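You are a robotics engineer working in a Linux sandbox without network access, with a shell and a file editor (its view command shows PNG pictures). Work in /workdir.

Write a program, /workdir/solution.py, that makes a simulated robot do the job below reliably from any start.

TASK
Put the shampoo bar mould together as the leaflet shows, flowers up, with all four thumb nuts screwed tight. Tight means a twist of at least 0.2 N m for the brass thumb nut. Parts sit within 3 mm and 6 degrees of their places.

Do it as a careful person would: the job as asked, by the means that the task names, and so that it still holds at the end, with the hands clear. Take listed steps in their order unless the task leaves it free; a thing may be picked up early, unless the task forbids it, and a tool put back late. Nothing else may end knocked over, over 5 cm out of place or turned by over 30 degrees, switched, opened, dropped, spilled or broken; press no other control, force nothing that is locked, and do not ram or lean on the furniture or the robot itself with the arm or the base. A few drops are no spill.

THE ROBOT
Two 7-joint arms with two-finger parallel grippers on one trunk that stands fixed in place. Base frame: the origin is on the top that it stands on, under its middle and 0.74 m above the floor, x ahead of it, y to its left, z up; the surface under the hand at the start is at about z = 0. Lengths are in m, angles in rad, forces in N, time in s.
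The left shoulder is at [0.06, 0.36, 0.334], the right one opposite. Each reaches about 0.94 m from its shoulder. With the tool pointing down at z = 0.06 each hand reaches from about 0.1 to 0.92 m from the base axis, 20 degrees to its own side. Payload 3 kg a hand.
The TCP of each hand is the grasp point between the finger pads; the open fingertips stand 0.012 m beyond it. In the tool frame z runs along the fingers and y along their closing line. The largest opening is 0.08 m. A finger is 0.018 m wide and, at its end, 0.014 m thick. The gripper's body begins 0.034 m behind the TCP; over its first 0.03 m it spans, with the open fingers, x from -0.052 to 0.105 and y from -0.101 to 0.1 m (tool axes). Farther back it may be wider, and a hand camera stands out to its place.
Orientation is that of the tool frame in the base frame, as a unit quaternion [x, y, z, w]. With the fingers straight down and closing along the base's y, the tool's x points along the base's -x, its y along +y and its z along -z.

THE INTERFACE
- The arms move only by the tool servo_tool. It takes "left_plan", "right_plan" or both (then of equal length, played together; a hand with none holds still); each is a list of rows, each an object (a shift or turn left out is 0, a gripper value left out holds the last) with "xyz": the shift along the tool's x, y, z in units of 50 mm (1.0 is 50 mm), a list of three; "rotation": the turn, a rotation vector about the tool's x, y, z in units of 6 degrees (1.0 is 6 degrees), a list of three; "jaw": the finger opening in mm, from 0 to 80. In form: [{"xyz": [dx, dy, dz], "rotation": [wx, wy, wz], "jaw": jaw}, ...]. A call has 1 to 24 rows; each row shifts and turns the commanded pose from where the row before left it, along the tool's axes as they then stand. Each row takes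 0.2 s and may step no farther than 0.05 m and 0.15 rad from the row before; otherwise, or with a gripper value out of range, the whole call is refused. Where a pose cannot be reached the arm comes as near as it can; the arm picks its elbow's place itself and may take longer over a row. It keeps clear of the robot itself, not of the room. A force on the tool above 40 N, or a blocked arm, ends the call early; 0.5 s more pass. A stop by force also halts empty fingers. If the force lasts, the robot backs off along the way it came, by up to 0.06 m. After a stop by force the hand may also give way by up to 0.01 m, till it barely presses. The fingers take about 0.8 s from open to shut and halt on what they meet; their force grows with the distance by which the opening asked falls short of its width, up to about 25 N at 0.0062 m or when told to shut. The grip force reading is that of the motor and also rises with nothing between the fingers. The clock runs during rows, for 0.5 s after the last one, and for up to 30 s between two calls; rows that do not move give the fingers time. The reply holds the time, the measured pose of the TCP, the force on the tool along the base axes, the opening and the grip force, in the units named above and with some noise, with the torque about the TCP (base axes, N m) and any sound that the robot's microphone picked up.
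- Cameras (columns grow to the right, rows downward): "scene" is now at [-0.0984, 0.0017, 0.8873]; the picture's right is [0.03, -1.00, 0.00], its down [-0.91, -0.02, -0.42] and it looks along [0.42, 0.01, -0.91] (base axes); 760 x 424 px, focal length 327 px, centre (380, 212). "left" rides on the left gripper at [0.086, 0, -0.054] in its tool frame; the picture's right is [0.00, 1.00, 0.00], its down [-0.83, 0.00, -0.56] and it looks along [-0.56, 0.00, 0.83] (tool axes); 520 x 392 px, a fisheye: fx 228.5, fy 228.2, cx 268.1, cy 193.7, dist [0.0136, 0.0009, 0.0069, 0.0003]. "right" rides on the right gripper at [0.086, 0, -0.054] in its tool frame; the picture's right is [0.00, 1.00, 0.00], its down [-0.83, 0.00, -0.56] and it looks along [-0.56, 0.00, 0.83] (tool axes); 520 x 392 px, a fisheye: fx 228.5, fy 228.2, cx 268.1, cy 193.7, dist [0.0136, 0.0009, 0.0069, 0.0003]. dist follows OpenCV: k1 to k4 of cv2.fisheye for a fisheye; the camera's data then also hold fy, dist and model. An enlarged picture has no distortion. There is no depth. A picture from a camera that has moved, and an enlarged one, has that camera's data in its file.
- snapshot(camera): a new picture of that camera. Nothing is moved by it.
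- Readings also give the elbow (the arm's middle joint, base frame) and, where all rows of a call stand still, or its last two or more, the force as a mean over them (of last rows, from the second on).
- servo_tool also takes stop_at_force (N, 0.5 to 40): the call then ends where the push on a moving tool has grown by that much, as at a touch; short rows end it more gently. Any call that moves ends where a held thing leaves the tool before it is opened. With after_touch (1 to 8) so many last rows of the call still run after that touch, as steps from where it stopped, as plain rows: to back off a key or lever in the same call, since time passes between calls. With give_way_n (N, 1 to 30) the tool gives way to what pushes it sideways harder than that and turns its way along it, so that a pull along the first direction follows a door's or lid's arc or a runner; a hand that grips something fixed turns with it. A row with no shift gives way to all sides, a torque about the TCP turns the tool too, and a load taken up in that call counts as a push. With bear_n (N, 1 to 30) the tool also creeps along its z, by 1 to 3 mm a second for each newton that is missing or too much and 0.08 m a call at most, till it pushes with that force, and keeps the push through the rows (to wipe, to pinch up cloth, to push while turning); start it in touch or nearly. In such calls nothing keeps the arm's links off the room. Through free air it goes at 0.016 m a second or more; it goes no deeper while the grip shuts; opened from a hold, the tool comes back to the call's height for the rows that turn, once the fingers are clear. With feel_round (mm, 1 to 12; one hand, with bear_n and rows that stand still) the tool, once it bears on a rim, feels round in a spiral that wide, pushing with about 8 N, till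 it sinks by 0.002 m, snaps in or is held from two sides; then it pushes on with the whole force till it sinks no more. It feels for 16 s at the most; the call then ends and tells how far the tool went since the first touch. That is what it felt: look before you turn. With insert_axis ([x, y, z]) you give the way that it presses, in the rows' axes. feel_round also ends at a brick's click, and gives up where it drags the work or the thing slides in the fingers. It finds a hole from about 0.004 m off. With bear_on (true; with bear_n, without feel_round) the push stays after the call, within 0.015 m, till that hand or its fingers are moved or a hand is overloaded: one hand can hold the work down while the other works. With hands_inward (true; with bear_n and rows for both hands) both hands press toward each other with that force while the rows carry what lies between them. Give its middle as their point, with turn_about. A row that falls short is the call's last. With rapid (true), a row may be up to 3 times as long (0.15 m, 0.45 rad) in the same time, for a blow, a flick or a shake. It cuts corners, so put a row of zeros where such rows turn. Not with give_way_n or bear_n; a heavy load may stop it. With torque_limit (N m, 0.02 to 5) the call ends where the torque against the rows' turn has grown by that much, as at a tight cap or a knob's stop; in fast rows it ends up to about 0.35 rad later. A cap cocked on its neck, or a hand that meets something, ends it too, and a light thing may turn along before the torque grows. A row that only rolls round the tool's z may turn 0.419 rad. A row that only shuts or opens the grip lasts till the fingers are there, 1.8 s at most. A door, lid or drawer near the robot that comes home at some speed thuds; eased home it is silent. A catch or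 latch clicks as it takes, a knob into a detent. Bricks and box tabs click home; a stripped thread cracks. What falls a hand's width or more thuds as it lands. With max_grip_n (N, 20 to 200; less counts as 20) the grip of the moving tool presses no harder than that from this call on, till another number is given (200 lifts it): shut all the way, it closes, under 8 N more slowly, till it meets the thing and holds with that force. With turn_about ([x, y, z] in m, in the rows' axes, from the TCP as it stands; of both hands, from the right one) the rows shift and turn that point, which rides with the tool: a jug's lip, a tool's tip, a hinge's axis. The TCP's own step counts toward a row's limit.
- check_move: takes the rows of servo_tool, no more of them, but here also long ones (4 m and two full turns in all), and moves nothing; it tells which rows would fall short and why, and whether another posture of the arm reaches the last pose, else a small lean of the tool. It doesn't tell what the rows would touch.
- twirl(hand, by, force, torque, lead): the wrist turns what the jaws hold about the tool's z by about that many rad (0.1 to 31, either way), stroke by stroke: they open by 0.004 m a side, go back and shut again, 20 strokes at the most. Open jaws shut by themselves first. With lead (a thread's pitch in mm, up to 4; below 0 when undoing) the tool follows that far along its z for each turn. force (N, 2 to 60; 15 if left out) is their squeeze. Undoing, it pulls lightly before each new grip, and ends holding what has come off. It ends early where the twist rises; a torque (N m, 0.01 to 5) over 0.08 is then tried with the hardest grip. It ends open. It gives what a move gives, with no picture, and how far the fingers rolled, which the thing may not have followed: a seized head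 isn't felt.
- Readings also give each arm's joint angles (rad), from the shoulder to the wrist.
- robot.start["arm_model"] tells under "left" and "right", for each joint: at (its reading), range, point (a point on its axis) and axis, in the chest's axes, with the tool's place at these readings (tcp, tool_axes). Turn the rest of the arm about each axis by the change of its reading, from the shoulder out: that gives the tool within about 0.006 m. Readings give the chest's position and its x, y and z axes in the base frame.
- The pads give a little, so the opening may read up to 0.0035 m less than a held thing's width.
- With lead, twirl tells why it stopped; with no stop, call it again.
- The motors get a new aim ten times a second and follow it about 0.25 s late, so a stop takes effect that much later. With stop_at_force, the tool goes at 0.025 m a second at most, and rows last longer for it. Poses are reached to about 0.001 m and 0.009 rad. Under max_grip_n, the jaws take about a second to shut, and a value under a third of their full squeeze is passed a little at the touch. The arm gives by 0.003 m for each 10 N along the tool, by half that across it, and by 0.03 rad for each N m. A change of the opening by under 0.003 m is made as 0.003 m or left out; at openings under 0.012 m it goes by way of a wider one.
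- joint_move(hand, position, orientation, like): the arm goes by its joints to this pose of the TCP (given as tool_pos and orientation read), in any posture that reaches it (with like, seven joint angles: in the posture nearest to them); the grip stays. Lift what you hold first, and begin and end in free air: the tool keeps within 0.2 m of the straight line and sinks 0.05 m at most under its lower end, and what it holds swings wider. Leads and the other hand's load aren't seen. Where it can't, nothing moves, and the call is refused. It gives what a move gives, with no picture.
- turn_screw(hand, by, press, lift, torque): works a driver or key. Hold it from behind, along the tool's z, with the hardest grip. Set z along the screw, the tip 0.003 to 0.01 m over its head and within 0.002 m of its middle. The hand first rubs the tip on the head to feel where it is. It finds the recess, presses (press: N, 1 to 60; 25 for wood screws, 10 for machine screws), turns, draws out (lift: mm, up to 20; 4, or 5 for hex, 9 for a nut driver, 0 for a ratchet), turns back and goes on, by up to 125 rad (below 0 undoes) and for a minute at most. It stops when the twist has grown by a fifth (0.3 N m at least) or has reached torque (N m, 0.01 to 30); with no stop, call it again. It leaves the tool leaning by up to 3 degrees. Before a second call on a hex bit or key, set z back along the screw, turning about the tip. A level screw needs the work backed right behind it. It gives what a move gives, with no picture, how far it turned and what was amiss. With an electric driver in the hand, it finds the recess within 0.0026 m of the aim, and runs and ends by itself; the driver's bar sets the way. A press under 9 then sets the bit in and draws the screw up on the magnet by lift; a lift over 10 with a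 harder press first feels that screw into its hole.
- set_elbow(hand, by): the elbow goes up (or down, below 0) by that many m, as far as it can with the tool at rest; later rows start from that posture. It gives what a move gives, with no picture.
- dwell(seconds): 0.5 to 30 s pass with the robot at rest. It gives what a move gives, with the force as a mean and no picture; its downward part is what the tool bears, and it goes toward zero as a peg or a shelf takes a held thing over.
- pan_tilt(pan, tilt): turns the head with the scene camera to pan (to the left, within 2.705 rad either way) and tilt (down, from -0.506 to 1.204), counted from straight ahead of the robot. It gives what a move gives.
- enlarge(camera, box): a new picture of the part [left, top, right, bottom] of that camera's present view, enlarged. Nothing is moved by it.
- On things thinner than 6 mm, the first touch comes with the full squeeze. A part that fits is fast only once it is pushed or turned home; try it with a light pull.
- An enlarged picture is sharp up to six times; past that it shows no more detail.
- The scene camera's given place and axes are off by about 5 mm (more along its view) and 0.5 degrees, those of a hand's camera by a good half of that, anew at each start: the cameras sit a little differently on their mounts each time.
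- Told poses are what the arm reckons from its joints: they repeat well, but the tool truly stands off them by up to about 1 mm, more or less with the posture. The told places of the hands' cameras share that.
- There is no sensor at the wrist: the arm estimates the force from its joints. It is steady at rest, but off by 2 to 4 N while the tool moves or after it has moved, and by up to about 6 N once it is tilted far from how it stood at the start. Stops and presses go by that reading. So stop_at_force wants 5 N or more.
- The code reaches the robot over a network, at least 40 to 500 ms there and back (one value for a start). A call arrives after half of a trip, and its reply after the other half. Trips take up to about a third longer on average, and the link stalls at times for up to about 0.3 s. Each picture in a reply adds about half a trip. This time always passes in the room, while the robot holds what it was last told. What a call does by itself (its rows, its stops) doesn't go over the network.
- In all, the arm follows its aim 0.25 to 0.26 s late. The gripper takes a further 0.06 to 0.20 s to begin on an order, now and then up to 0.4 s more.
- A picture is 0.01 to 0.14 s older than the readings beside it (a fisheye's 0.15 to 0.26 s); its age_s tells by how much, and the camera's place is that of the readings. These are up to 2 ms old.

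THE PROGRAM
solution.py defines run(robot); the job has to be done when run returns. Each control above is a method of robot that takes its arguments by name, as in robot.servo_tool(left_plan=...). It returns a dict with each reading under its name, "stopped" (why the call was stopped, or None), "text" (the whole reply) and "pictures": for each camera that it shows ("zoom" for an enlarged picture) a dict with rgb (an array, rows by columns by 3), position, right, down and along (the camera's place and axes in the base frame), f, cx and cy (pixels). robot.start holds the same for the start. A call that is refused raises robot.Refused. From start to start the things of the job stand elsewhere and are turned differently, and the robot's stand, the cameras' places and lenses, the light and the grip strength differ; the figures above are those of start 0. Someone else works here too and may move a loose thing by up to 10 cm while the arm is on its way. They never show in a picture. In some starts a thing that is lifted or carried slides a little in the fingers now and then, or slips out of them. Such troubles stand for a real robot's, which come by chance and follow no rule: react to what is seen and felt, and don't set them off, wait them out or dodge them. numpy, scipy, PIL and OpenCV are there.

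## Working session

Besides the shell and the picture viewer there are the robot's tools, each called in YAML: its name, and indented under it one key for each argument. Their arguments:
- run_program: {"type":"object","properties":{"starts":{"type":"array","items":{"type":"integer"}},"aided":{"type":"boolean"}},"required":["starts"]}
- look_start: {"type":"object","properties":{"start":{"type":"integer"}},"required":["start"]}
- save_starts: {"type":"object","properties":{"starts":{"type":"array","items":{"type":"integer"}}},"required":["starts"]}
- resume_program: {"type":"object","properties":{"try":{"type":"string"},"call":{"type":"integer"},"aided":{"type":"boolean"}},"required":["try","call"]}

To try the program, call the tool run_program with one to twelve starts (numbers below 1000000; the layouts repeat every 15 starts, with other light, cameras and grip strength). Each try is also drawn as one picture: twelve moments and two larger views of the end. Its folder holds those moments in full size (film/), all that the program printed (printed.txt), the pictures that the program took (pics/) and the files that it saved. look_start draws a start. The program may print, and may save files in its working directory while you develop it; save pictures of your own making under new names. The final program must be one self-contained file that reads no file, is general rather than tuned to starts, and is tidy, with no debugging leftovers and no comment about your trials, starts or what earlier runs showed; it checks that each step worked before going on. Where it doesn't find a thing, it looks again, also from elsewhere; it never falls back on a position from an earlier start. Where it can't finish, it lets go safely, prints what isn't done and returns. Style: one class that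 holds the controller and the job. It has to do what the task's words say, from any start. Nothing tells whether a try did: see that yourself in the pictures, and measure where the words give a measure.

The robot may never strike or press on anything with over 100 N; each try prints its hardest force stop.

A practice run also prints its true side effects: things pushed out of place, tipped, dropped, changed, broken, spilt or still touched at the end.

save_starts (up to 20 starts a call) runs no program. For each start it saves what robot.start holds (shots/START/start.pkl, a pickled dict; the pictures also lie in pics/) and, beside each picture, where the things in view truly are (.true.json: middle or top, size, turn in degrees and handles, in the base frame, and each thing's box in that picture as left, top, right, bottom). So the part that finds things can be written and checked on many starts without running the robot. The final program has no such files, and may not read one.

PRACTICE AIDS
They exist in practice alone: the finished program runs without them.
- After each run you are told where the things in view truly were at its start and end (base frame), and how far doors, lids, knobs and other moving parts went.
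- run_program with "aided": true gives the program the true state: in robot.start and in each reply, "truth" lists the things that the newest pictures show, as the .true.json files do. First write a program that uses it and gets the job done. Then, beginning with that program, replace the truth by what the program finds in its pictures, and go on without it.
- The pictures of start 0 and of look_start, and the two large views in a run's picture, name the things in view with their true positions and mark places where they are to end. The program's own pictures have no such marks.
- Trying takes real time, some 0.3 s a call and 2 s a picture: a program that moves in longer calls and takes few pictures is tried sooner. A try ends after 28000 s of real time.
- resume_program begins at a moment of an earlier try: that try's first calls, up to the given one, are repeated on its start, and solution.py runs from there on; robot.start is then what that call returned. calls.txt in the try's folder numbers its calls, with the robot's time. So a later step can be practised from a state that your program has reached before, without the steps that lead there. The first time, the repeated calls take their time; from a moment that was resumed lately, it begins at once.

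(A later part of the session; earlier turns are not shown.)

```bash
cd /workdir; wc -l src/*.py; cat build.sh; cat src/a_geometry.py src/b_shapes.py
```

```text
  136 src/a_geometry.py
  168 src/b_shapes.py
  212 src/c_edges.py
  215 src/d_search.py
  146 src/e_arm.py
  853 src/m_job.py
  121 src/y_log.py
 1851 total
#!/bin/bash
# build.sh log|final|extra.py [state.pkl]
cd /workdir
case $1 in
 log) cat src/[a-x]_*.py src/y_log.py > solution.py;;
 final) cat src/[a-x]_*.py > solution.py;;
 *) cat src/[a-x]_*.py src/y_log.py $1 > solution.py
    [ -n "$2" ] && python -c "
import base64,zlib,sys
print('BLOB = %r' % base64.b64encode(zlib.compress(open('$2','rb').read())).decode())" >> solution.py;;
esac
python -c "import ast;ast.parse(open('solution.py').read())" && wc -l solution.py
"""Put the shampoo bar mould together as its leaflet shows.

Parts are found by their colour and outline, measured by fitting their known shapes to the
edges in the pictures, carried to their seats on the base and checked there.
"""
import functools
import itertools
from types import SimpleNamespace as Record

import cv2
import numpy as np
from scipy.optimize import linprog
from scipy.spatial.transform import Rotation

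MM = 0.001
DEG = np.pi / 180
UP = np.array([0.0, 0.0, 1.0])


# ---------------------------------------------------------------- poses and boxes

def changed(record, **fields):
    return Record(**{**vars(record), **fields})


def frame(xyz=(0, 0, 0), yaw=0.0, pitch=0.0, roll=0.0):
    """A pose as a 4 x 4 matrix."""
    pose = np.eye(4)
    pose[:3, :3] = Rotation.from_euler("ZYX", [yaw, pitch, roll]).as_matrix()
    pose[:3, 3] = xyz
    return pose


def inverse(pose):
    return np.linalg.inv(pose)


def apply(pose, points):
    return np.asarray(points, float) @ pose[:3, :3].T + pose[:3, 3]


def shifted(pose, by):
    moved = pose.copy()
    moved[:3, 3] += by
    return moved


def nudged(pose, twist, axes, about):
    """The pose shifted by twist[:3] and turned by twist[3:] about a point, in the given axes."""
    turn = Rotation.from_rotvec(axes @ twist[3:]).as_matrix()
    moved = np.eye(4)
    moved[:3, :3] = turn @ pose[:3, :3]
    moved[:3, 3] = about + turn @ (pose[:3, 3] - about) + axes @ twist[:3]
    return moved


def turn_between(first, second):
    """The rotation vector from one pose to another, in the axes that both are given in."""
    return Rotation.from_matrix(second[:3, :3] @ first[:3, :3].T).as_rotvec()


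def apart(first, second, lever):
    """How far two poses differ at a point that lies the lever's length from their origin."""
    return np.linalg.norm(np.r_[(first - second)[:3, 3], lever * turn_between(first, second)])


def unit(vectors):
    return vectors / (np.linalg.norm(vectors, axis=-1, keepdims=True) + 1e-12)


def wrap(angle, period=2 * np.pi):
    return (angle + period / 2) % period - period / 2


def heading(pose):
    return np.arctan2(pose[1, 0], pose[0, 0])


def blocks(limits):
    """Boxes from rows of (x0, x1, y0, y1, z0, z1) in mm. A box is centre, half size and axes."""
    limits = np.sort(np.array(limits, float).reshape(-1, 3, 2), axis=2) * MM
    axes = np.tile(np.eye(3).ravel(), (len(limits), 1))
    return np.hstack([limits.mean(2), (limits[..., 1] - limits[..., 0]) / 2, axes])


def placed(boxes, pose, grow=0.0):
    axes = pose[:3, :3] @ boxes[:, 6:].reshape(-1, 3, 3)
    return np.hstack([apply(pose, boxes[:, :3]), boxes[:, 3:6] + grow, axes.reshape(-1, 9)])


def joined(groups):
    return np.vstack([np.zeros((0, 15))] + list(groups))


def corners(boxes):
    signs = np.array(list(itertools.product((-1, 1), repeat=3)))
    offsets = np.einsum("bij,bkj->bki", boxes[:, 6:].reshape(-1, 3, 3), signs * boxes[:, None, 3:6])
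    return boxes[:, None, :3] + offsets


def gap(first, second, far=0.03):
    """The least distance between two sets of boxes, below 0 where they overlap, at most far."""
    extent = [np.einsum("bij,bj->bi", np.abs(b[:, 6:].reshape(-1, 3, 3)), b[:, 3:6])
              for b in (first, second)]
    apart = np.abs(first[:, None, :3] - second[None, :, :3]) - extent[0][:, None] - extent[1][None]
    rows, columns = np.nonzero(apart.max(2) < far)
    if not len(rows):
        return far
    first, second = first[rows], second[columns]
    a, b = (boxes[:, 6:].reshape(-1, 3, 3).transpose(0, 2, 1) for boxes in (first, second))
    across = np.cross(a[:, :, None], b[:, None]).reshape(-1, 9, 3)
    across = np.where(np.linalg.norm(across, axis=2, keepdims=True) > 1e-4, unit(across), a[:, :1])
    axes = np.concatenate([a, b, across], axis=1)
    distance = np.abs(np.einsum("pki,pi->pk", axes, first[:, :3] - second[:, :3]))
    for sides, boxes in ((a, first), (b, second)):
        distance -= np.einsum("pkj,pj->pk", np.abs(axes @ sides.transpose(0, 2, 1)), boxes[:, 3:6])
    return min(far, distance.max(1).min())


def first_hits(starts, rays, boxes):
    """How many of its lengths each ray goes before it meets a box; infinite if it meets none."""
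    first = np.full(np.broadcast(starts, rays).shape[0], np.inf)
    for box in boxes:
        axes = box[6:].reshape(3, 3)
        start, step = (starts - box[:3]) @ axes, rays @ axes + 1e-12
        near, far = (-box[3:6] - start) / step, (box[3:6] - start) / step
        enter, leave = np.minimum(near, far).max(1), np.maximum(near, far).min(1)
        first = np.where((enter < leave) & (leave > 0), np.minimum(first, enter), first)
    return first


def hidden(points, eye, boxes):
    """Which points a box hides from the eye."""
    return first_hits(eye, points - eye, boxes) < 1


# ---------------------------------------------------------------- the kit, in mm
# A part's frame lies in the middle of its underside, x along its length and z up.
# An edge sample is a row of point, direction, the normals of its two faces, the ways across
# these faces, and the radius of a round side whose outline it stands for.

SPACING = 2.0
MAT = 8.2
BOARD = 19.5
ROD_TOP = 90.0
RODS = [(x, y) for x in (-100.1, 100.1) for y in (-76.2, 76.2)]
PINS = [(x, y) for x in (-54.0, 54.0) for y in (-27.0, 27.0)]


def samples(points, along, normals, ways, radius=0.0):
    columns = [np.asarray(points) * MM, along, *normals, *(np.asarray(way) * MM for way in ways)]
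    rows = np.hstack([np.broadcast_to(column, (len(points), 3)) for column in columns])
    return np.hstack([rows, np.full((len(rows), 1), radius * MM)])


def line(start, end, normals, ways, radius=0.0):
    start, end = np.array(start, float), np.array(end, float)
    length = np.linalg.norm(end - start)
    count = int(length / SPACING) if length > 2.5 else 0
    points = start + np.outer((np.arange(count) + 0.5) / max(count, 1), end - start)
    return samples(points, unit(end - start), normals, ways, radius)


def rim(centre, radius, side, width, depth, face=1):
    """The rim of a disc (side 1) or a hole (side -1) on the top (face 1) or underside (face -1)."""
    angles = np.linspace(0, 2 * np.pi, max(16, int(2 * np.pi * radius / SPACING)), endpoint=False)
    out = np.stack([np.cos(angles), np.sin(angles), 0 * angles], 1)
    return samples(np.array(centre) + radius * out, np.cross(UP, out), (face * UP, side * out),
                   (-side * width * out, -face * depth * UP))


def post(x, y, radius, low, high):
    none = (np.zeros(3), np.zeros(3))
    return np.vstack([line((x, y, low), (x, y, high), none, none, side * radius)
                      for side in (-1, 1)])


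def prism(outline, thickness):
    """The edges of a board whose face has this outline of (x, z), running anticlockwise."""
    outline = np.insert(np.array(outline, float), 1, 0.0, axis=1)
    ahead, behind = np.roll(outline, -1, 0) - outline, np.roll(outline, 1, 0) - outline
    outward = unit(np.cross([0, 1, 0], ahead))
    half = np.array([0, thickness / 2, 0])
    edges = []
    for index, corner in enumerate(outline):
        for side in (-1, 1):
            edges.append(line(corner + side * half, corner + ahead[index] + side * half,
                              (side * unit(half), outward[index]),
                              (-min(12, np.ptp(outline[:, 2])) * outward[index], -2 * side * half)))
        edges.append(line(corner - half, corner + half, (outward[index], outward[index - 1]),
                          (ahead[index], behind[index])))
    return np.vstack(edges)


def shape(size, edges, limits):
    size = np.array(size) * MM
    return Record(size=size, middle=size * UP / 2, edges=np.vstack(edges), boxes=blocks(limits))


def panel(length, thickness, height, upper=(), lower=(), ears=(0, 0), bevel=1.5):
    """A wall or divider with notches (middle, width, depth) and ears (length, height)."""
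    def notched(notches, level, way):
        points = []
        for middle, width, depth in sorted(notches, reverse=way < 0):
            first, last = middle - way * width / 2, middle + way * width / 2
            points += [(first - way * bevel, level), (first, level + way * bevel),
                       (first, level + way * depth), (last, level + way * depth),
                       (last, level + way * bevel), (last + way * bevel, level)]
        return points

    end, body, shoulder = length / 2, length / 2 - ears[0], height - ears[1]
    side = [(body, 0), (body, shoulder), (end, shoulder)] if ears[0] else [(end, 0)]
    outline = (notched(lower, 0, 1) + side + [(end, height)] + notched(upper, height, -1)
               + [(-end, height)] + [(-x, z) for x, z in side[::-1]])
    cuts = sorted({-end, -body, body, end} | {middle + way * width / 2 for way in (-1, 1)
                                              for middle, width, _ in (*upper, *lower)})
    limits = []
    for first, last in zip(cuts, cuts[1:]):
        cut = [sum(depth for middle, width, depth in notches
                   if abs(first + last - 2 * middle) < width) for notches in (lower, upper)]
        low = shoulder if abs(first + last) > 2 * body else cut[0]
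        limits.append((first, last, -thickness / 2, thickness / 2, low, height - cut[1]))
    return shape((length, thickness, height), [prism(outline, thickness)], limits)


def slab(length, width, height):
    outline = [(-length / 2, 0), (length / 2, 0), (length / 2, height), (-length / 2, height)]
    return prism(outline, width), (-length / 2, length / 2, -width / 2, width / 2, 0, height)


def drilled(length, width, height, hole_at, radius):
    edges, limits = slab(length, width, height)
    holes = [rim((x, 0, z), radius, -1, 6, 50, face) for x in (-hole_at, hole_at)
             for z, face in ((0, -1), (height, 1))]
    return shape((length, width, height), [edges] + holes, [limits])


def mould_base():
    edges, limits = slab(236, 190, BOARD)
    rods = [post(x, y, 3, BOARD + 6, ROD_TOP - 3) for x, y in RODS]
    posts = [(x - 2, x + 2, y - 2, y + 2, BOARD, top)
             for places, top in ((RODS, ROD_TOP), (PINS, BOARD + 10)) for x, y in places]
    return shape((236, 190, BOARD), [edges] + rods, [limits] + posts)


def thumb_nut():
    rims = [rim((0, 0, 14), 11.25, 1, 8, 50), rim((0, 0, 14), 3.3, -1, 8, 50)]
    return shape((26, 26, 14), rims, [(-10.5, 10.5, -4, 4, 0, 14), (-4, 4, -10.5, 10.5, 0, 14),
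                                      (-8, 8, -8, 8, 0, 14)])


SHAPES = {
    "base": mould_base(),
    "flower plate": drilled(156, 48, 9.6, 54, 3.5),
    "short wall": panel(152, 12, 51, upper=[(-58.2, 13.2, 23.3), (0, 5, 16), (58.2, 13.2, 23.3)]),
    "long wall": panel(220, 12, 46.3, upper=[(-27, 5, 15.6), (27, 5, 15.6)],
                       lower=[(-85.15, 13.2, 23.3), (85.15, 13.2, 23.3)]),
    "long divider": panel(182, 4, 45.8, upper=[(-27, 5, 18.5), (27, 5, 18.5)], ears=(12.7, 15.1)),
    "short divider": panel(128, 4, 35, lower=[(0, 5, 17.5)], ears=(12.8, 14.4)),
    "clamp bar": drilled(176, 20, 12, 76.2, 3.75),
    "thumb nut": thumb_nut(),
    "leaflet": panel(423.5, 1, 300),
    "mat": panel(320, 800, MAT),
}


def boxes_of(part):
    return placed(SHAPES[part.kind].boxes, part.pose)


def holder_boxes(divider):
    """The low holders that a divider stands in at first."""
    half = SHAPES[divider.kind].size[0] / 2 / MM - 22
    return placed(blocks([(-half, half, -10, 10, 0, 10)]), divider.pose)


def on_mat(pose):
    """The pose laid level on the mat."""
    return frame([*pose[:2, 3], MAT * MM], heading(pose))


def grounded(form, pose):
    """The pose raised or lowered until the shape's lowest corner is at height 0."""
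    return shifted(pose, -corners(placed(form.boxes, pose))[..., 2].min() * UP)


def make_seat(kind, x, y, level, yaw, entry, drop, proud=2.0):
    """A part's place on the base, with three heights over it: where the part first meets its
    guides, from where it may be left to slide down them, and where it may come to rest."""
    return Record(kind=kind, pose=frame(np.array([x, y, BOARD + level]) * MM, yaw * DEG),
                  entry=entry * MM, drop=drop * MM, proud=proud * MM)


SEATS = [
    *(make_seat("flower plate", 0, y, 0, 0, 10, 6.5, 3) for y in (-27, 27)),
    *(make_seat("short wall", x, 0, -5, 90, 15, 1.5) for x in (-85.15, 85.15)),
    *(make_seat("long wall", 0, y, 0, 0, 46, 6) for y in (-58.2, 58.2)),
    make_seat("long divider", 0, 0, 0, 0, 46, 4),
    *(make_seat("short divider", x, 0, 10.7, 90, 35.5, 5.5) for x in (-27, 27)),
    *(make_seat("clamp bar", x, 0, 46.8, 90, 24, 10) for x in (-100.1, 100.1)),
    *(make_seat("thumb nut", x, y, 59.0, 0, 11.5, 5.8, 7) for x, y in RODS),
]
```

```bash
cd /workdir; cat src/c_edges.py src/d_search.py
```

```text
# ---------------------------------------------------------------- measuring with edges

COLOUR_AXES = np.array([[0.45, 0.9, 0.55], [0.75, -0.9, 0.55], [0.35, 0.0, -1.1]], np.float32)
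STEP = 0.5


def make_lens(picture):
    return Record(pose=camera_pose(picture), dist=picture.get("dist"),
                  size=np.array(picture["rgb"].shape[1::-1]),
                  focal=np.array([picture["f"], picture.get("fy", picture["f"])]),
                  centre=np.array([picture["cx"], picture["cy"]]) - 0.5)


def make_view(picture):
    """A picture with its camera, prepared for finding edges."""
    smooth = cv2.GaussianBlur(np.asarray(picture["rgb"], np.float32), (0, 0), 0.8)
    mixed = smooth @ COLOUR_AXES
    lit = cv2.blur(smooth.max(2), (9, 9)) > 8
    grain = np.median(np.linalg.norm(np.diff(mixed, axis=1), axis=2)[lit[:, 1:]])
    usable = cv2.erode(lit.astype(np.uint8), np.ones((9, 9)), borderValue=0) > 0
    return changed(make_lens(picture), rgb=smooth, mixed=mixed, grain=max(grain, 0.5),
                   usable=usable, screens=joined([]))


def project(view, points):
    """Pixel coordinates of points in the base frame; far outside for those behind the camera."""
    local = (points - view.pose[:3, 3]) @ view.pose[:3, :3]
    if view.dist is None:
        scale = 1 / np.maximum(local[..., 2], 1e-4)
    else:
        radius = np.hypot(local[..., 0], local[..., 1]) + 1e-9
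        angle = np.arctan2(radius, local[..., 2])
        scale = angle * np.polyval([*view.dist[::-1], 1], angle ** 2) / radius
    return local[..., :2] * scale[..., None] * view.focal + view.centre


def in_sight(view, pixels):
    column, row = np.moveaxis(np.clip(pixels, 0, view.size - 1).round().astype(int), -1, 0)
    return view.usable[row, column]


def read(image, pixels):
    """The image's values at an array of pixel coordinates with at least one row."""
    pixels = pixels.astype(np.float32)
    return cv2.remap(image, pixels[..., 0], pixels[..., 1], cv2.INTER_LINEAR,
                     borderMode=cv2.BORDER_REPLICATE)


def visible_edges(view, members, screens):
    """Where the view should show clean edges of the members, a list of (shape, pose)."""
    eye = view.pose[:3, 3]
    found = []
    for index, (form, pose) in enumerate(members):
        vectors = form.edges[:, :18].reshape(-1, 6, 3) @ pose[:3, :3].T
        radius = form.edges[:, 18:]
        points = vectors[:, 0] + pose[:3, 3]
        points += radius * unit(np.cross(vectors[:, 1], eye - points))
        facing = np.einsum("nfi,ni->nf", vectors[:, 2:4], eye - points) > 0
        pixels = project(view, points)
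        keep = (facing.any(1) | (radius[:, 0] != 0)) & in_sight(view, pixels)
        points, vectors, facing, pixels = points[keep], vectors[keep], facing[keep], pixels[keep]
        slope = np.stack([project(view, points + 1e-5 * axis) - pixels for axis in np.eye(3)], 2)
        along = np.einsum("nui,ni->nu", slope, vectors[:, 1]) / 1e-5
        normal = unit(along[:, ::-1] * [1, -1])
        pull = np.einsum("nu,nui->ni", normal, slope) / 1e-5
        widths = np.abs(np.einsum("nfi,ni->nf", vectors[:, 4:6], pull))
        blurred = (facing & (widths > 0.5) & (widths < 2.5)).any(1)
        others = [placed(other.boxes, at, 0.8 * MM)
                  for number, (other, at) in enumerate(members) if number != index]
        cover = joined([placed(form.boxes, pose, -0.25 * MM), screens, view.screens] + others)
        keep = ~blurred & ~hidden(points, eye, cover)
        weight = np.minimum(1, np.linalg.norm(along, axis=1) * SPACING * MM / 3)
        found.append(np.column_stack([points, pixels, normal, pull, weight,
                                      np.full(len(points), index), ~facing.all(1)])[keep])
    found = np.vstack(found)
    return Record(points=found[:, :3], pixels=found[:, 3:5], normal=found[:, 5:7],
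                  pull=found[:, 7:10], weight=found[:, 10], member=found[:, 11],
                  outline=found[:, 12] > 0)


def contrast(view, edges, reach):
    """How much of an edge the picture shows at each step across each sample, in units of grain."""
    offsets = np.arange(-reach - STEP, reach + 1.5 * STEP, STEP)
    if not len(edges.pixels):
        return np.zeros((0, len(offsets) - 2))
    track = edges.pixels[:, None] + offsets[:, None] * edges.normal[:, None]
    along = 1.5 * edges.normal[:, None, ::-1] * [1, -1]
    before, middle, after = (read(view.mixed, track + side * along) for side in (-1, 0, 1))
    mean = (before + middle + after) / 3
    across = np.linalg.norm(mean[:, 2:] - mean[:, :-2], axis=2) / (2 * STEP)
    lengthwise = np.linalg.norm(after - before, axis=2)[:, 1:-1] / 3
    return np.maximum(across - 0.7 * lengthwise, 0) / view.grain * in_sight(view, track[:, 1:-1])


def certainty(strength):
    return strength ** 2 / (strength ** 2 + 3.0 ** 2)


def nearest_edges(view, edges, reach):
    """For each sample, the offset of the likeliest edge in pixels and how sure that edge is."""
    profile = contrast(view, edges, reach)
    offsets = np.arange(-reach, reach + STEP / 2, STEP)[1:-1]
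    before, middle, after = profile[:, :-2], profile[:, 1:-1], profile[:, 2:]
    peaks = np.where((middle > before) & (middle >= after), middle, 0)
    best = (np.sqrt(peaks) * np.exp(-(offsets / reach) ** 2)).argmax(1)
    before, middle, after, peak = (values[np.arange(len(best)), best]
                                   for values in (before, middle, after, peaks))
    fine = np.clip((after - before) / (2 * (2 * middle - before - after) + 1e-9), -0.5, 0.5)
    return offsets[best] + STEP * fine, certainty(peak)


def leverage(edges, axes, about):
    """Pixels that each sample moves across its edge for each component of a twist."""
    return np.hstack([edges.pull @ axes, np.cross(edges.points - about, edges.pull) @ axes])


def best_twist(profile, rates, weight, doubt):
    """The twist within the doubt that lays the samples on the most edges, by random search."""
    generator = np.random.default_rng(0)
    rows, middle = np.arange(len(profile)), profile.shape[1] // 2
    padded = np.pad(certainty(profile), ((0, 0), (1, 1))).astype(np.float32)
    seeds, width = np.zeros((1, 6)), 1.0
    for blur in (5.0, 3.0, 2.0, 1.0):
        table = cv2.GaussianBlur(padded, (0, 1), blur)
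        tries = seeds[generator.integers(len(seeds), size=1200)]
        tries = np.vstack([seeds, tries + generator.normal(size=tries.shape) * doubt * width])
        columns = np.clip((tries @ rates.T / STEP).round().astype(int) + middle + 1,
                          0, padded.shape[1] - 1)
        score = table[rows, columns] @ weight * (1 - 0.006 * ((tries / doubt) ** 2).sum(1))
        seeds, width = tries[np.argsort(-score)[:12]], width * 0.35
    return seeds[0]


def spread(across, up, tilt, turn):
    """How far a pose may be off, from mm and degrees."""
    return np.array([across * MM, across * MM, up * MM, tilt * DEG, tilt * DEG, turn * DEG])


def fit(views, members, pose, doubt, screens=(), axes=np.eye(3), rough=True):
    """Fit the pose of a rigid group of members, each a (shape, pose in the group), to the views.

    The doubt says how far the pose may be off, along and about the axes.
    """
    doubt, screens = np.array(doubt, float), joined(screens)
    middle = apply(members[0][1], members[0][0].middle)
    drift = np.zeros(6)

    def edges_in(view):
        return visible_edges(view, [(form, pose @ at) for form, at in members], screens)

    for scale in (1.0, 0.4) if rough else ():
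        seen = [edges_in(view) for view in views]
        rates = np.vstack([leverage(edges, axes, apply(pose, middle)) for edges in seen])
        if len(rates) < 8:
            break
        reach = int(np.clip(2 * scale * np.linalg.norm(rates * doubt, axis=1).max(), 4, 70))
        profile = np.vstack([contrast(view, edges, reach) for view, edges in zip(views, seen)])
        weight = np.concatenate([edges.weight for edges in seen])
        thin = slice(None, None, len(rates) // 500 + 1)
        twist = best_twist(profile[thin], rates[thin], weight[thin], doubt * scale)
        pose, drift = nudged(pose, twist, axes, apply(pose, middle)), drift + twist
    for reach in (4, 3, 2.5, 2.5):
        seen = [edges_in(view) for view in views]
        rates = np.vstack([leverage(edges, axes, apply(pose, middle)) for edges in seen])
        offset, sure = np.hstack([nearest_edges(view, edges, reach)
                                  for view, edges in zip(views, seen)])
        weight = np.concatenate([edges.weight for edges in seen])
        twist = robust_step(rates, offset, weight * sure, reach / 4, drift, doubt)
        pose, drift = nudged(pose, twist, axes, apply(pose, middle)), drift + twist
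    agree = sure * (np.abs(offset - rates @ twist) < 1.2)
    share = weight[:, None] * rates ** 2
    return Record(pose=pose, amount=weight.sum(), support=agree @ weight / (weight.sum() + 1e-9),
                  by_axis=agree @ share / (share.sum(0) + 1e-9))


def robust_step(rates, offset, weight, tolerance, drift, doubt):
    """The step that best explains the offsets, with outliers damped and the doubt as a prior."""
    step = np.zeros(len(doubt))
    for _ in range(5):
        trust = weight / (1 + ((offset - rates @ step) / tolerance) ** 2)
        knowledge = rates.T @ (rates * trust[:, None]) + np.diag(doubt ** -2.0)
        step = np.linalg.solve(knowledge, rates.T @ (trust * offset) - drift / doubt ** 2)
    return step


def fit_mount(views, members, pose):
    """The correction of a hand camera's told pose that makes its views of one thing agree."""
    doubt = np.array([4 * MM] * 3 + [0.5 * DEG] * 3
                      + [20 * MM, 20 * MM, 0.05 * MM, 0.05 * DEG, 0.05 * DEG, 5 * DEG])
    fits = [fit([view], members, pose, spread(5, 3, 0.3, 1.5)) for view in views]
    seen = [visible_edges(view, [(form, found.pose @ at) for form, at in members], joined([]))
            for view, found in zip(views, fits)]
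    matches = [nearest_edges(view, edges, 2.5) for view, edges in zip(views, seen)]
    weight = np.concatenate([edges.weight * sure for edges, (_, sure) in zip(seen, matches)])
    mount, drift = np.eye(4), np.zeros(12)
    for tolerance in (20, 3, 1, 0.7):
        rates, misses = [], []
        for view, found, edges, (offset, _) in zip(views, fits, seen, matches):
            camera = changed(view, pose=view.pose @ mount)
            now = Record(pull=edges.pull, points=apply(pose @ inverse(found.pose), edges.points))
            misses.append(offset + ((edges.pixels - project(camera, now.points)) * edges.normal).sum(1))
            rates.append(np.hstack([-leverage(now, camera.pose[:3, :3], camera.pose[:3, 3]),
                                    leverage(now, np.eye(3), pose[:3, 3])]))
        rates, misses = np.vstack(rates), np.concatenate(misses)
        step = robust_step(rates, misses, weight, tolerance, drift, doubt)
        mount = mount @ nudged(np.eye(4), step[:6], np.eye(3), np.zeros(3))
        pose, drift = nudged(pose, step[6:], np.eye(3), pose[:3, 3]), drift + step
    agree = np.abs(misses - rates @ step) < 1.2
    return Record(mount=mount, pose=pose, agreement=agree @ weight / (weight.sum() + 1e-9),
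                  support=min(found.support for found in fits))




# ---------------------------------------------------------------- finding things by colour
# A colour is log(red / green), log(blue / green) and log(green), each less that of the mat.

CELL = 2 * MM
BENCH = np.stack(np.meshgrid(np.arange(-0.02, 0.64, CELL), np.arange(-0.56, 0.66, CELL),
                             indexing="ij"), -1)
COLOURS = {
    "mat": ((0.0, 0.0, -0.05), (0.025, 0.04, 0.4)),
    "table": ((0.18, -0.14, 0.3), (0.03, 0.05, 0.4)),
    "light wood": ((0.37, -0.35, 0.0), (0.05, 0.08, 0.4)),
    "dark wood": ((0.39, -0.18, -0.75), (0.07, 0.09, 0.35)),
    "pink": ((0.58, 0.19, 0.0), (0.12, 0.08, 0.4)),
    "pale": ((0.105, 0.025, 0.35), (0.04, 0.045, 0.4)),
    "cloth": ((-0.5, 0.05, -0.3), (0.12, 0.06, 0.5)),
    "brass": ((0.39, -1.25, -0.3), (0.1, 0.3, 0.5)),
}
PAINT = {"base": "light wood", "flower plate": "pink", "short wall": "dark wood",
         "long wall": "light wood", "thumb nut": "brass", "clamp bar": "pale",
         "long divider": "pale", "short divider": "pale"}
KINDS = list(PAINT)[1:]
FLOORS = np.array([MAT, 33, 74]) * MM
CEILINGS = np.array([MAT + 1, 39, 90]) * MM
ASIDES = np.array([(0, 0, 0), (5, 0, 0), (-5, 0, 0), (0, 5, 0), (0, -5, 0)]) * MM


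def colours_at(views, points):
    """The colour that one camera's views show at a grid of points; NaN where none shows it."""
    total, count = np.zeros(points.shape, np.float32), np.zeros(points.shape[:2] + (1,), np.float32)
    for view in views:
        pixels = project(view, points)
        shown = np.all((pixels > 0) & (pixels < view.size - 1), axis=-1) & in_sight(view, pixels)
        total += read(view.rgb, pixels) * shown[..., None]
        count += shown[..., None]
    red, green, blue = np.moveaxis(np.log(total / np.where(count > 0, count, np.nan) + 4), -1, 0)
    return np.stack([red - green, blue - green, green], -1)


def level(height):
    return np.dstack([BENCH, np.full(BENCH.shape[:2], height)])


def mat_colour(views):
    """The mat's colour in these views: that of the greenest of the large surfaces."""
    colours = colours_at(views, level(MAT * MM)[::3, ::3]).reshape(-1, 3)
    colours = colours[np.isfinite(colours[:, 0])]
    seeds = colours[::len(colours) // 400 + 1]
    alike = np.all(np.abs(seeds[:, None, :2] - colours[:, :2]) < (0.025, 0.05), axis=2)
    counts = alike.sum(1)
    large = counts > 0.15 * counts.max()
    greenest = large & (seeds[:, 0] < seeds[large, 0].min() + 0.04)
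    return np.median(colours[alike[np.argmax(counts * greenest)]], axis=0)


def materials(colours):
    """For each name in COLOURS, how likely each of the colours is to show it."""
    likely = {name: np.exp(-0.5 * (((np.nan_to_num(colours, nan=9) - mean) / width) ** 2).sum(-1))
              for name, (mean, width) in COLOURS.items()}
    total = sum(likely.values()) + 0.002
    return {name: (value / total).astype(np.float32) for name, value in likely.items()}


def make_sight(views):
    """One camera's views of the bench, with maps of the materials at any height."""
    mat = mat_colour(views)

    def at(points):
        return materials(colours_at(views, points) - mat)

    return Record(views=views, at=at, chart=functools.cache(lambda height: at(level(height))))


def find_patch(sight, material, height):
    """A box of this height round all that shows a material, its x pointing ahead, or None."""
    area = cv2.morphologyEx((sight.chart(MAT * MM)[material] > 0.5).astype(np.uint8), cv2.MORPH_OPEN,
                            np.ones((9, 9)))
    count, labels, stats, _ = cv2.connectedComponentsWithStats(area)
    if count < 2:
        return None
    sizes = stats[:, cv2.CC_STAT_AREA] * (np.arange(count) > 0)
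    points = BENCH[(sizes > 0.1 * sizes.max())[labels]]
    yaw = wrap(cv2.minAreaRect((points / MM).astype(np.float32))[2], 90) * DEG
    local = points @ frame(yaw=yaw)[:2, :2]
    low, high = local.min(0), local.max(0)
    pose, half = frame(yaw=yaw) @ frame([*(low + high) / 2, 0]), (high - low) / 2
    limits = np.r_[np.outer(half, [-1, 1]).ravel() / MM, 0, height]
    return Record(pose=pose, boxes=placed(blocks(limits), pose))


def matches(chart, size, count):
    """The level poses where a rectangle of this size covers the chart best and stands out of it."""
    half, border = np.array(size[:2]) / 2, 6 * MM
    reach = int((np.linalg.norm(half) + 2 * border) / CELL)
    offsets = np.stack(np.mgrid[-reach:reach + 1, -reach:reach + 1], -1) * CELL
    padded = np.pad(chart, reach)
    yaws = np.arange(0, np.pi, 3 * DEG if half[0] > 20 * MM else np.pi)
    best, best_yaw = np.full(chart.shape, -1.0), np.zeros(chart.shape)
    for yaw in yaws:
        outside = (np.abs(offsets @ frame(yaw=yaw)[:2, :2]) - half).max(-1)
        inside = np.clip(0.5 - outside / CELL, 0, 1)
        ring = (outside > CELL) & (outside < CELL + border)
        kernel = (inside / inside.sum() - 0.7 * ring / ring.sum()).astype(np.float32)
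        score = cv2.matchTemplate(padded, kernel, cv2.TM_CCORR)
        best, best_yaw = np.maximum(score, best), np.where(score > best, yaw, best_yaw)
    poses = []
    while len(poses) < count and best.max() > 0.2:
        cell = np.unravel_index(best.argmax(), best.shape)
        poses.append(frame([*BENCH[cell], 0], best_yaw[cell]))
        local = np.abs((BENCH - BENCH[cell]) @ poses[-1][:2, :2])
        best[np.all(local < np.maximum(half, 9 * MM), axis=-1)] = -1
    return poses


def settled(form, pose, supports):
    """The pose in which a thing comes to rest when it is lowered onto the supports at this place."""
    flat, half = frame(apply(pose, form.middle) * [1, 1, 0], heading(pose)), form.size[:2] / 2
    lines = [np.linspace(-side, side, 15 + int(side / 2 / MM)) * 0.99 for side in half]
    grid = np.stack(np.meshgrid(*lines, 0), -1).reshape(-1, 3)
    floor = np.maximum(1 - first_hits(apply(flat, grid) + UP, -UP, supports), 0)
    lift = floor - first_hits(grid, UP, form.boxes)
    solid = np.isfinite(lift)
    plane = np.column_stack([grid[solid, :2], np.ones(solid.sum())])
    *slope, height = linprog(UP, -plane, -lift[solid], bounds=[(-0.65, 0.65)] * 2 + [(0, None)]).x
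    tilt = frame(pitch=-np.arcsin(slope[0]), roll=np.arcsin(slope[1]))
    return shifted(flat @ tilt, (height * UP - flat[:3, :3] @ apply(tilt, form.middle) * [1, 1, 0]))


def distinct(form, poses):
    """The poses, without those in which a thing lies as high and as tipped as in an earlier one."""
    heights = np.array([corners(placed(form.boxes, pose))[..., 2].ravel() for pose in poses])
    return [pose for index, pose in enumerate(poses)
            if np.all(np.abs(heights[:index] - heights[index]).max(1) > 2 * MM)]


def resting_poses(form, pose, supports):
    """How a thing may rest about this place: on the bench, or wholly or partly on other things."""
    reach = np.linalg.norm(form.size) / 2 + 5 * MM
    column = placed(blocks([(-1, 1, -1, 1, 0, ROD_TOP)]), frame(pose[:3, 3] * [1, 1, 0]))
    supports = supports[[gap(column, box[None], reach) < reach for box in supports]]
    tops, poses = corners(supports)[..., 2].max(1), []
    for ceiling, aside in itertools.product(CEILINGS, ASIDES):
        poses.append(settled(form, shifted(pose, aside), supports[tops < ceiling]))
    return [pose for pose in distinct(form, poses) if gap(placed(form.boxes, pose), supports) > -6 * MM]


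def tilt_of(pose):
    return np.arccos(min(pose[2, 2], 1))


def raised(pose):
    return pose[2, 3] > (MAT + 3) * MM


def sureness(found):
    """How well a picture bears out a fit, as a whole and in the least sure of its level ways."""
    return (found.support + found.by_axis[[0, 1, 5]].min()) / 2 * min(found.amount / 25, 1)


def fit_resting(views, form, starts, across, screens, steady=False):
    """The best fit of a thing from some poses that it may rest in.

    A steady fit favours that the thing is still in the first of these poses.
    """
    def near(start, rough=True):
        tilt = tilt_of(start) / DEG
        doubt = spread(across, 1 if tilt > 1 or raised(start) else 0.4, tilt * form.size[0] + 0.4,
                       across / 2)
        axes = frame(yaw=heading(start))[:3, :3]
        return fit(views, [(form, np.eye(4))], start, doubt, screens, axes, rough)

    fits = ([near(starts[0], rough=False)] if steady else []) + [near(start) for start in starts]
    best = max(fits, key=lambda found: sureness(found) + 0.1 * (steady and found is fits[0]))
    if best.support > 0.45 and best.by_axis[0] < 0.55:
        slid = [near(best.pose @ frame([steps * across * MM, 0, 0])) for steps in (-2, -1, 1, 2)]
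        best = max([best] + slid, key=lambda found: sureness(found) + 0.05 * (found is best))
    return best


def paint_share(sight, kind, pose):
    """The share of a thing's top that shows its colour at this pose."""
    shares = np.stack(np.mgrid[-0.4:0.4:9j, -0.3:0.3:3j, 1:1:1j], -1)[:, :, 0]
    return sight.at(apply(pose, shares * SHAPES[kind].size))[PAINT[kind]].mean()


def likely_places(sight, kind, floor, count, alike):
    """Level poses where a thing's colour is seen and isn't that of the boxes that look alike."""
    size, eye = SHAPES[kind].size, sight.views[0].pose[:3, 3]
    height = round(floor + size[2] * (0.7 if "divider" in kind else 0.95), 3)
    foot = sight.chart(floor)
    chart = np.minimum(sight.chart(height)[PAINT[kind]], 1 - foot["mat"] - foot["table"])
    shown = chart > 0.1
    chart[shown] *= ~hidden(eye + (level(height)[shown] - eye) * eye[2] / (eye[2] - height), eye, alike)
    return matches(chart, size, count)


def find_room(sight):
    """The mat, the surfaces that things lie on and what else the hands have to keep clear of."""
    patch, cloth = find_patch(sight, "mat", MAT), find_patch(sight, "cloth", 50)
    pad, sheet = SHAPES["mat"], SHAPES["leaflet"]
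    mat = patch and fit(sight.views, [(pad, np.eye(4))], patch.pose, spread(6, 0.1, 0.05, 0.5))
    if not mat or mat.support < 0.25:
        raise RuntimeError("the mat isn't seen")
    mat = Record(pose=frame(mat.pose[:3, 3] * [1, 1, 0], heading(mat.pose)), half=pad.size[:2] / 2)
    behind = mat.pose @ frame([mat.half[0] + 6 * MM, 0, 0], 90 * DEG, 0, 30 * DEG)
    leaflet = placed(sheet.boxes, fit(sight.views, [(sheet, np.eye(4))], behind,
                                      spread(8, 0.1, 0.2, 1)).pose, MM)
    back, end = mat.half / MM
    fences = blocks([(back + 210, 800, -800, 800, 0, 1000), (-800, 800, end + 175, end + 400, 0, 130),
                     (-800, 800, -end - 245, -end - 400, 0, 1000)])
    table = blocks([(-500, 1000, -1000, 1000, -50, 0)])
    return Record(mat=mat, bench=joined([placed(pad.boxes, mat.pose), table]), leaflet=leaflet,
                  fixtures=joined([leaflet, placed(fences, mat.pose)] + ([cloth.boxes] if cloth else [])))
```

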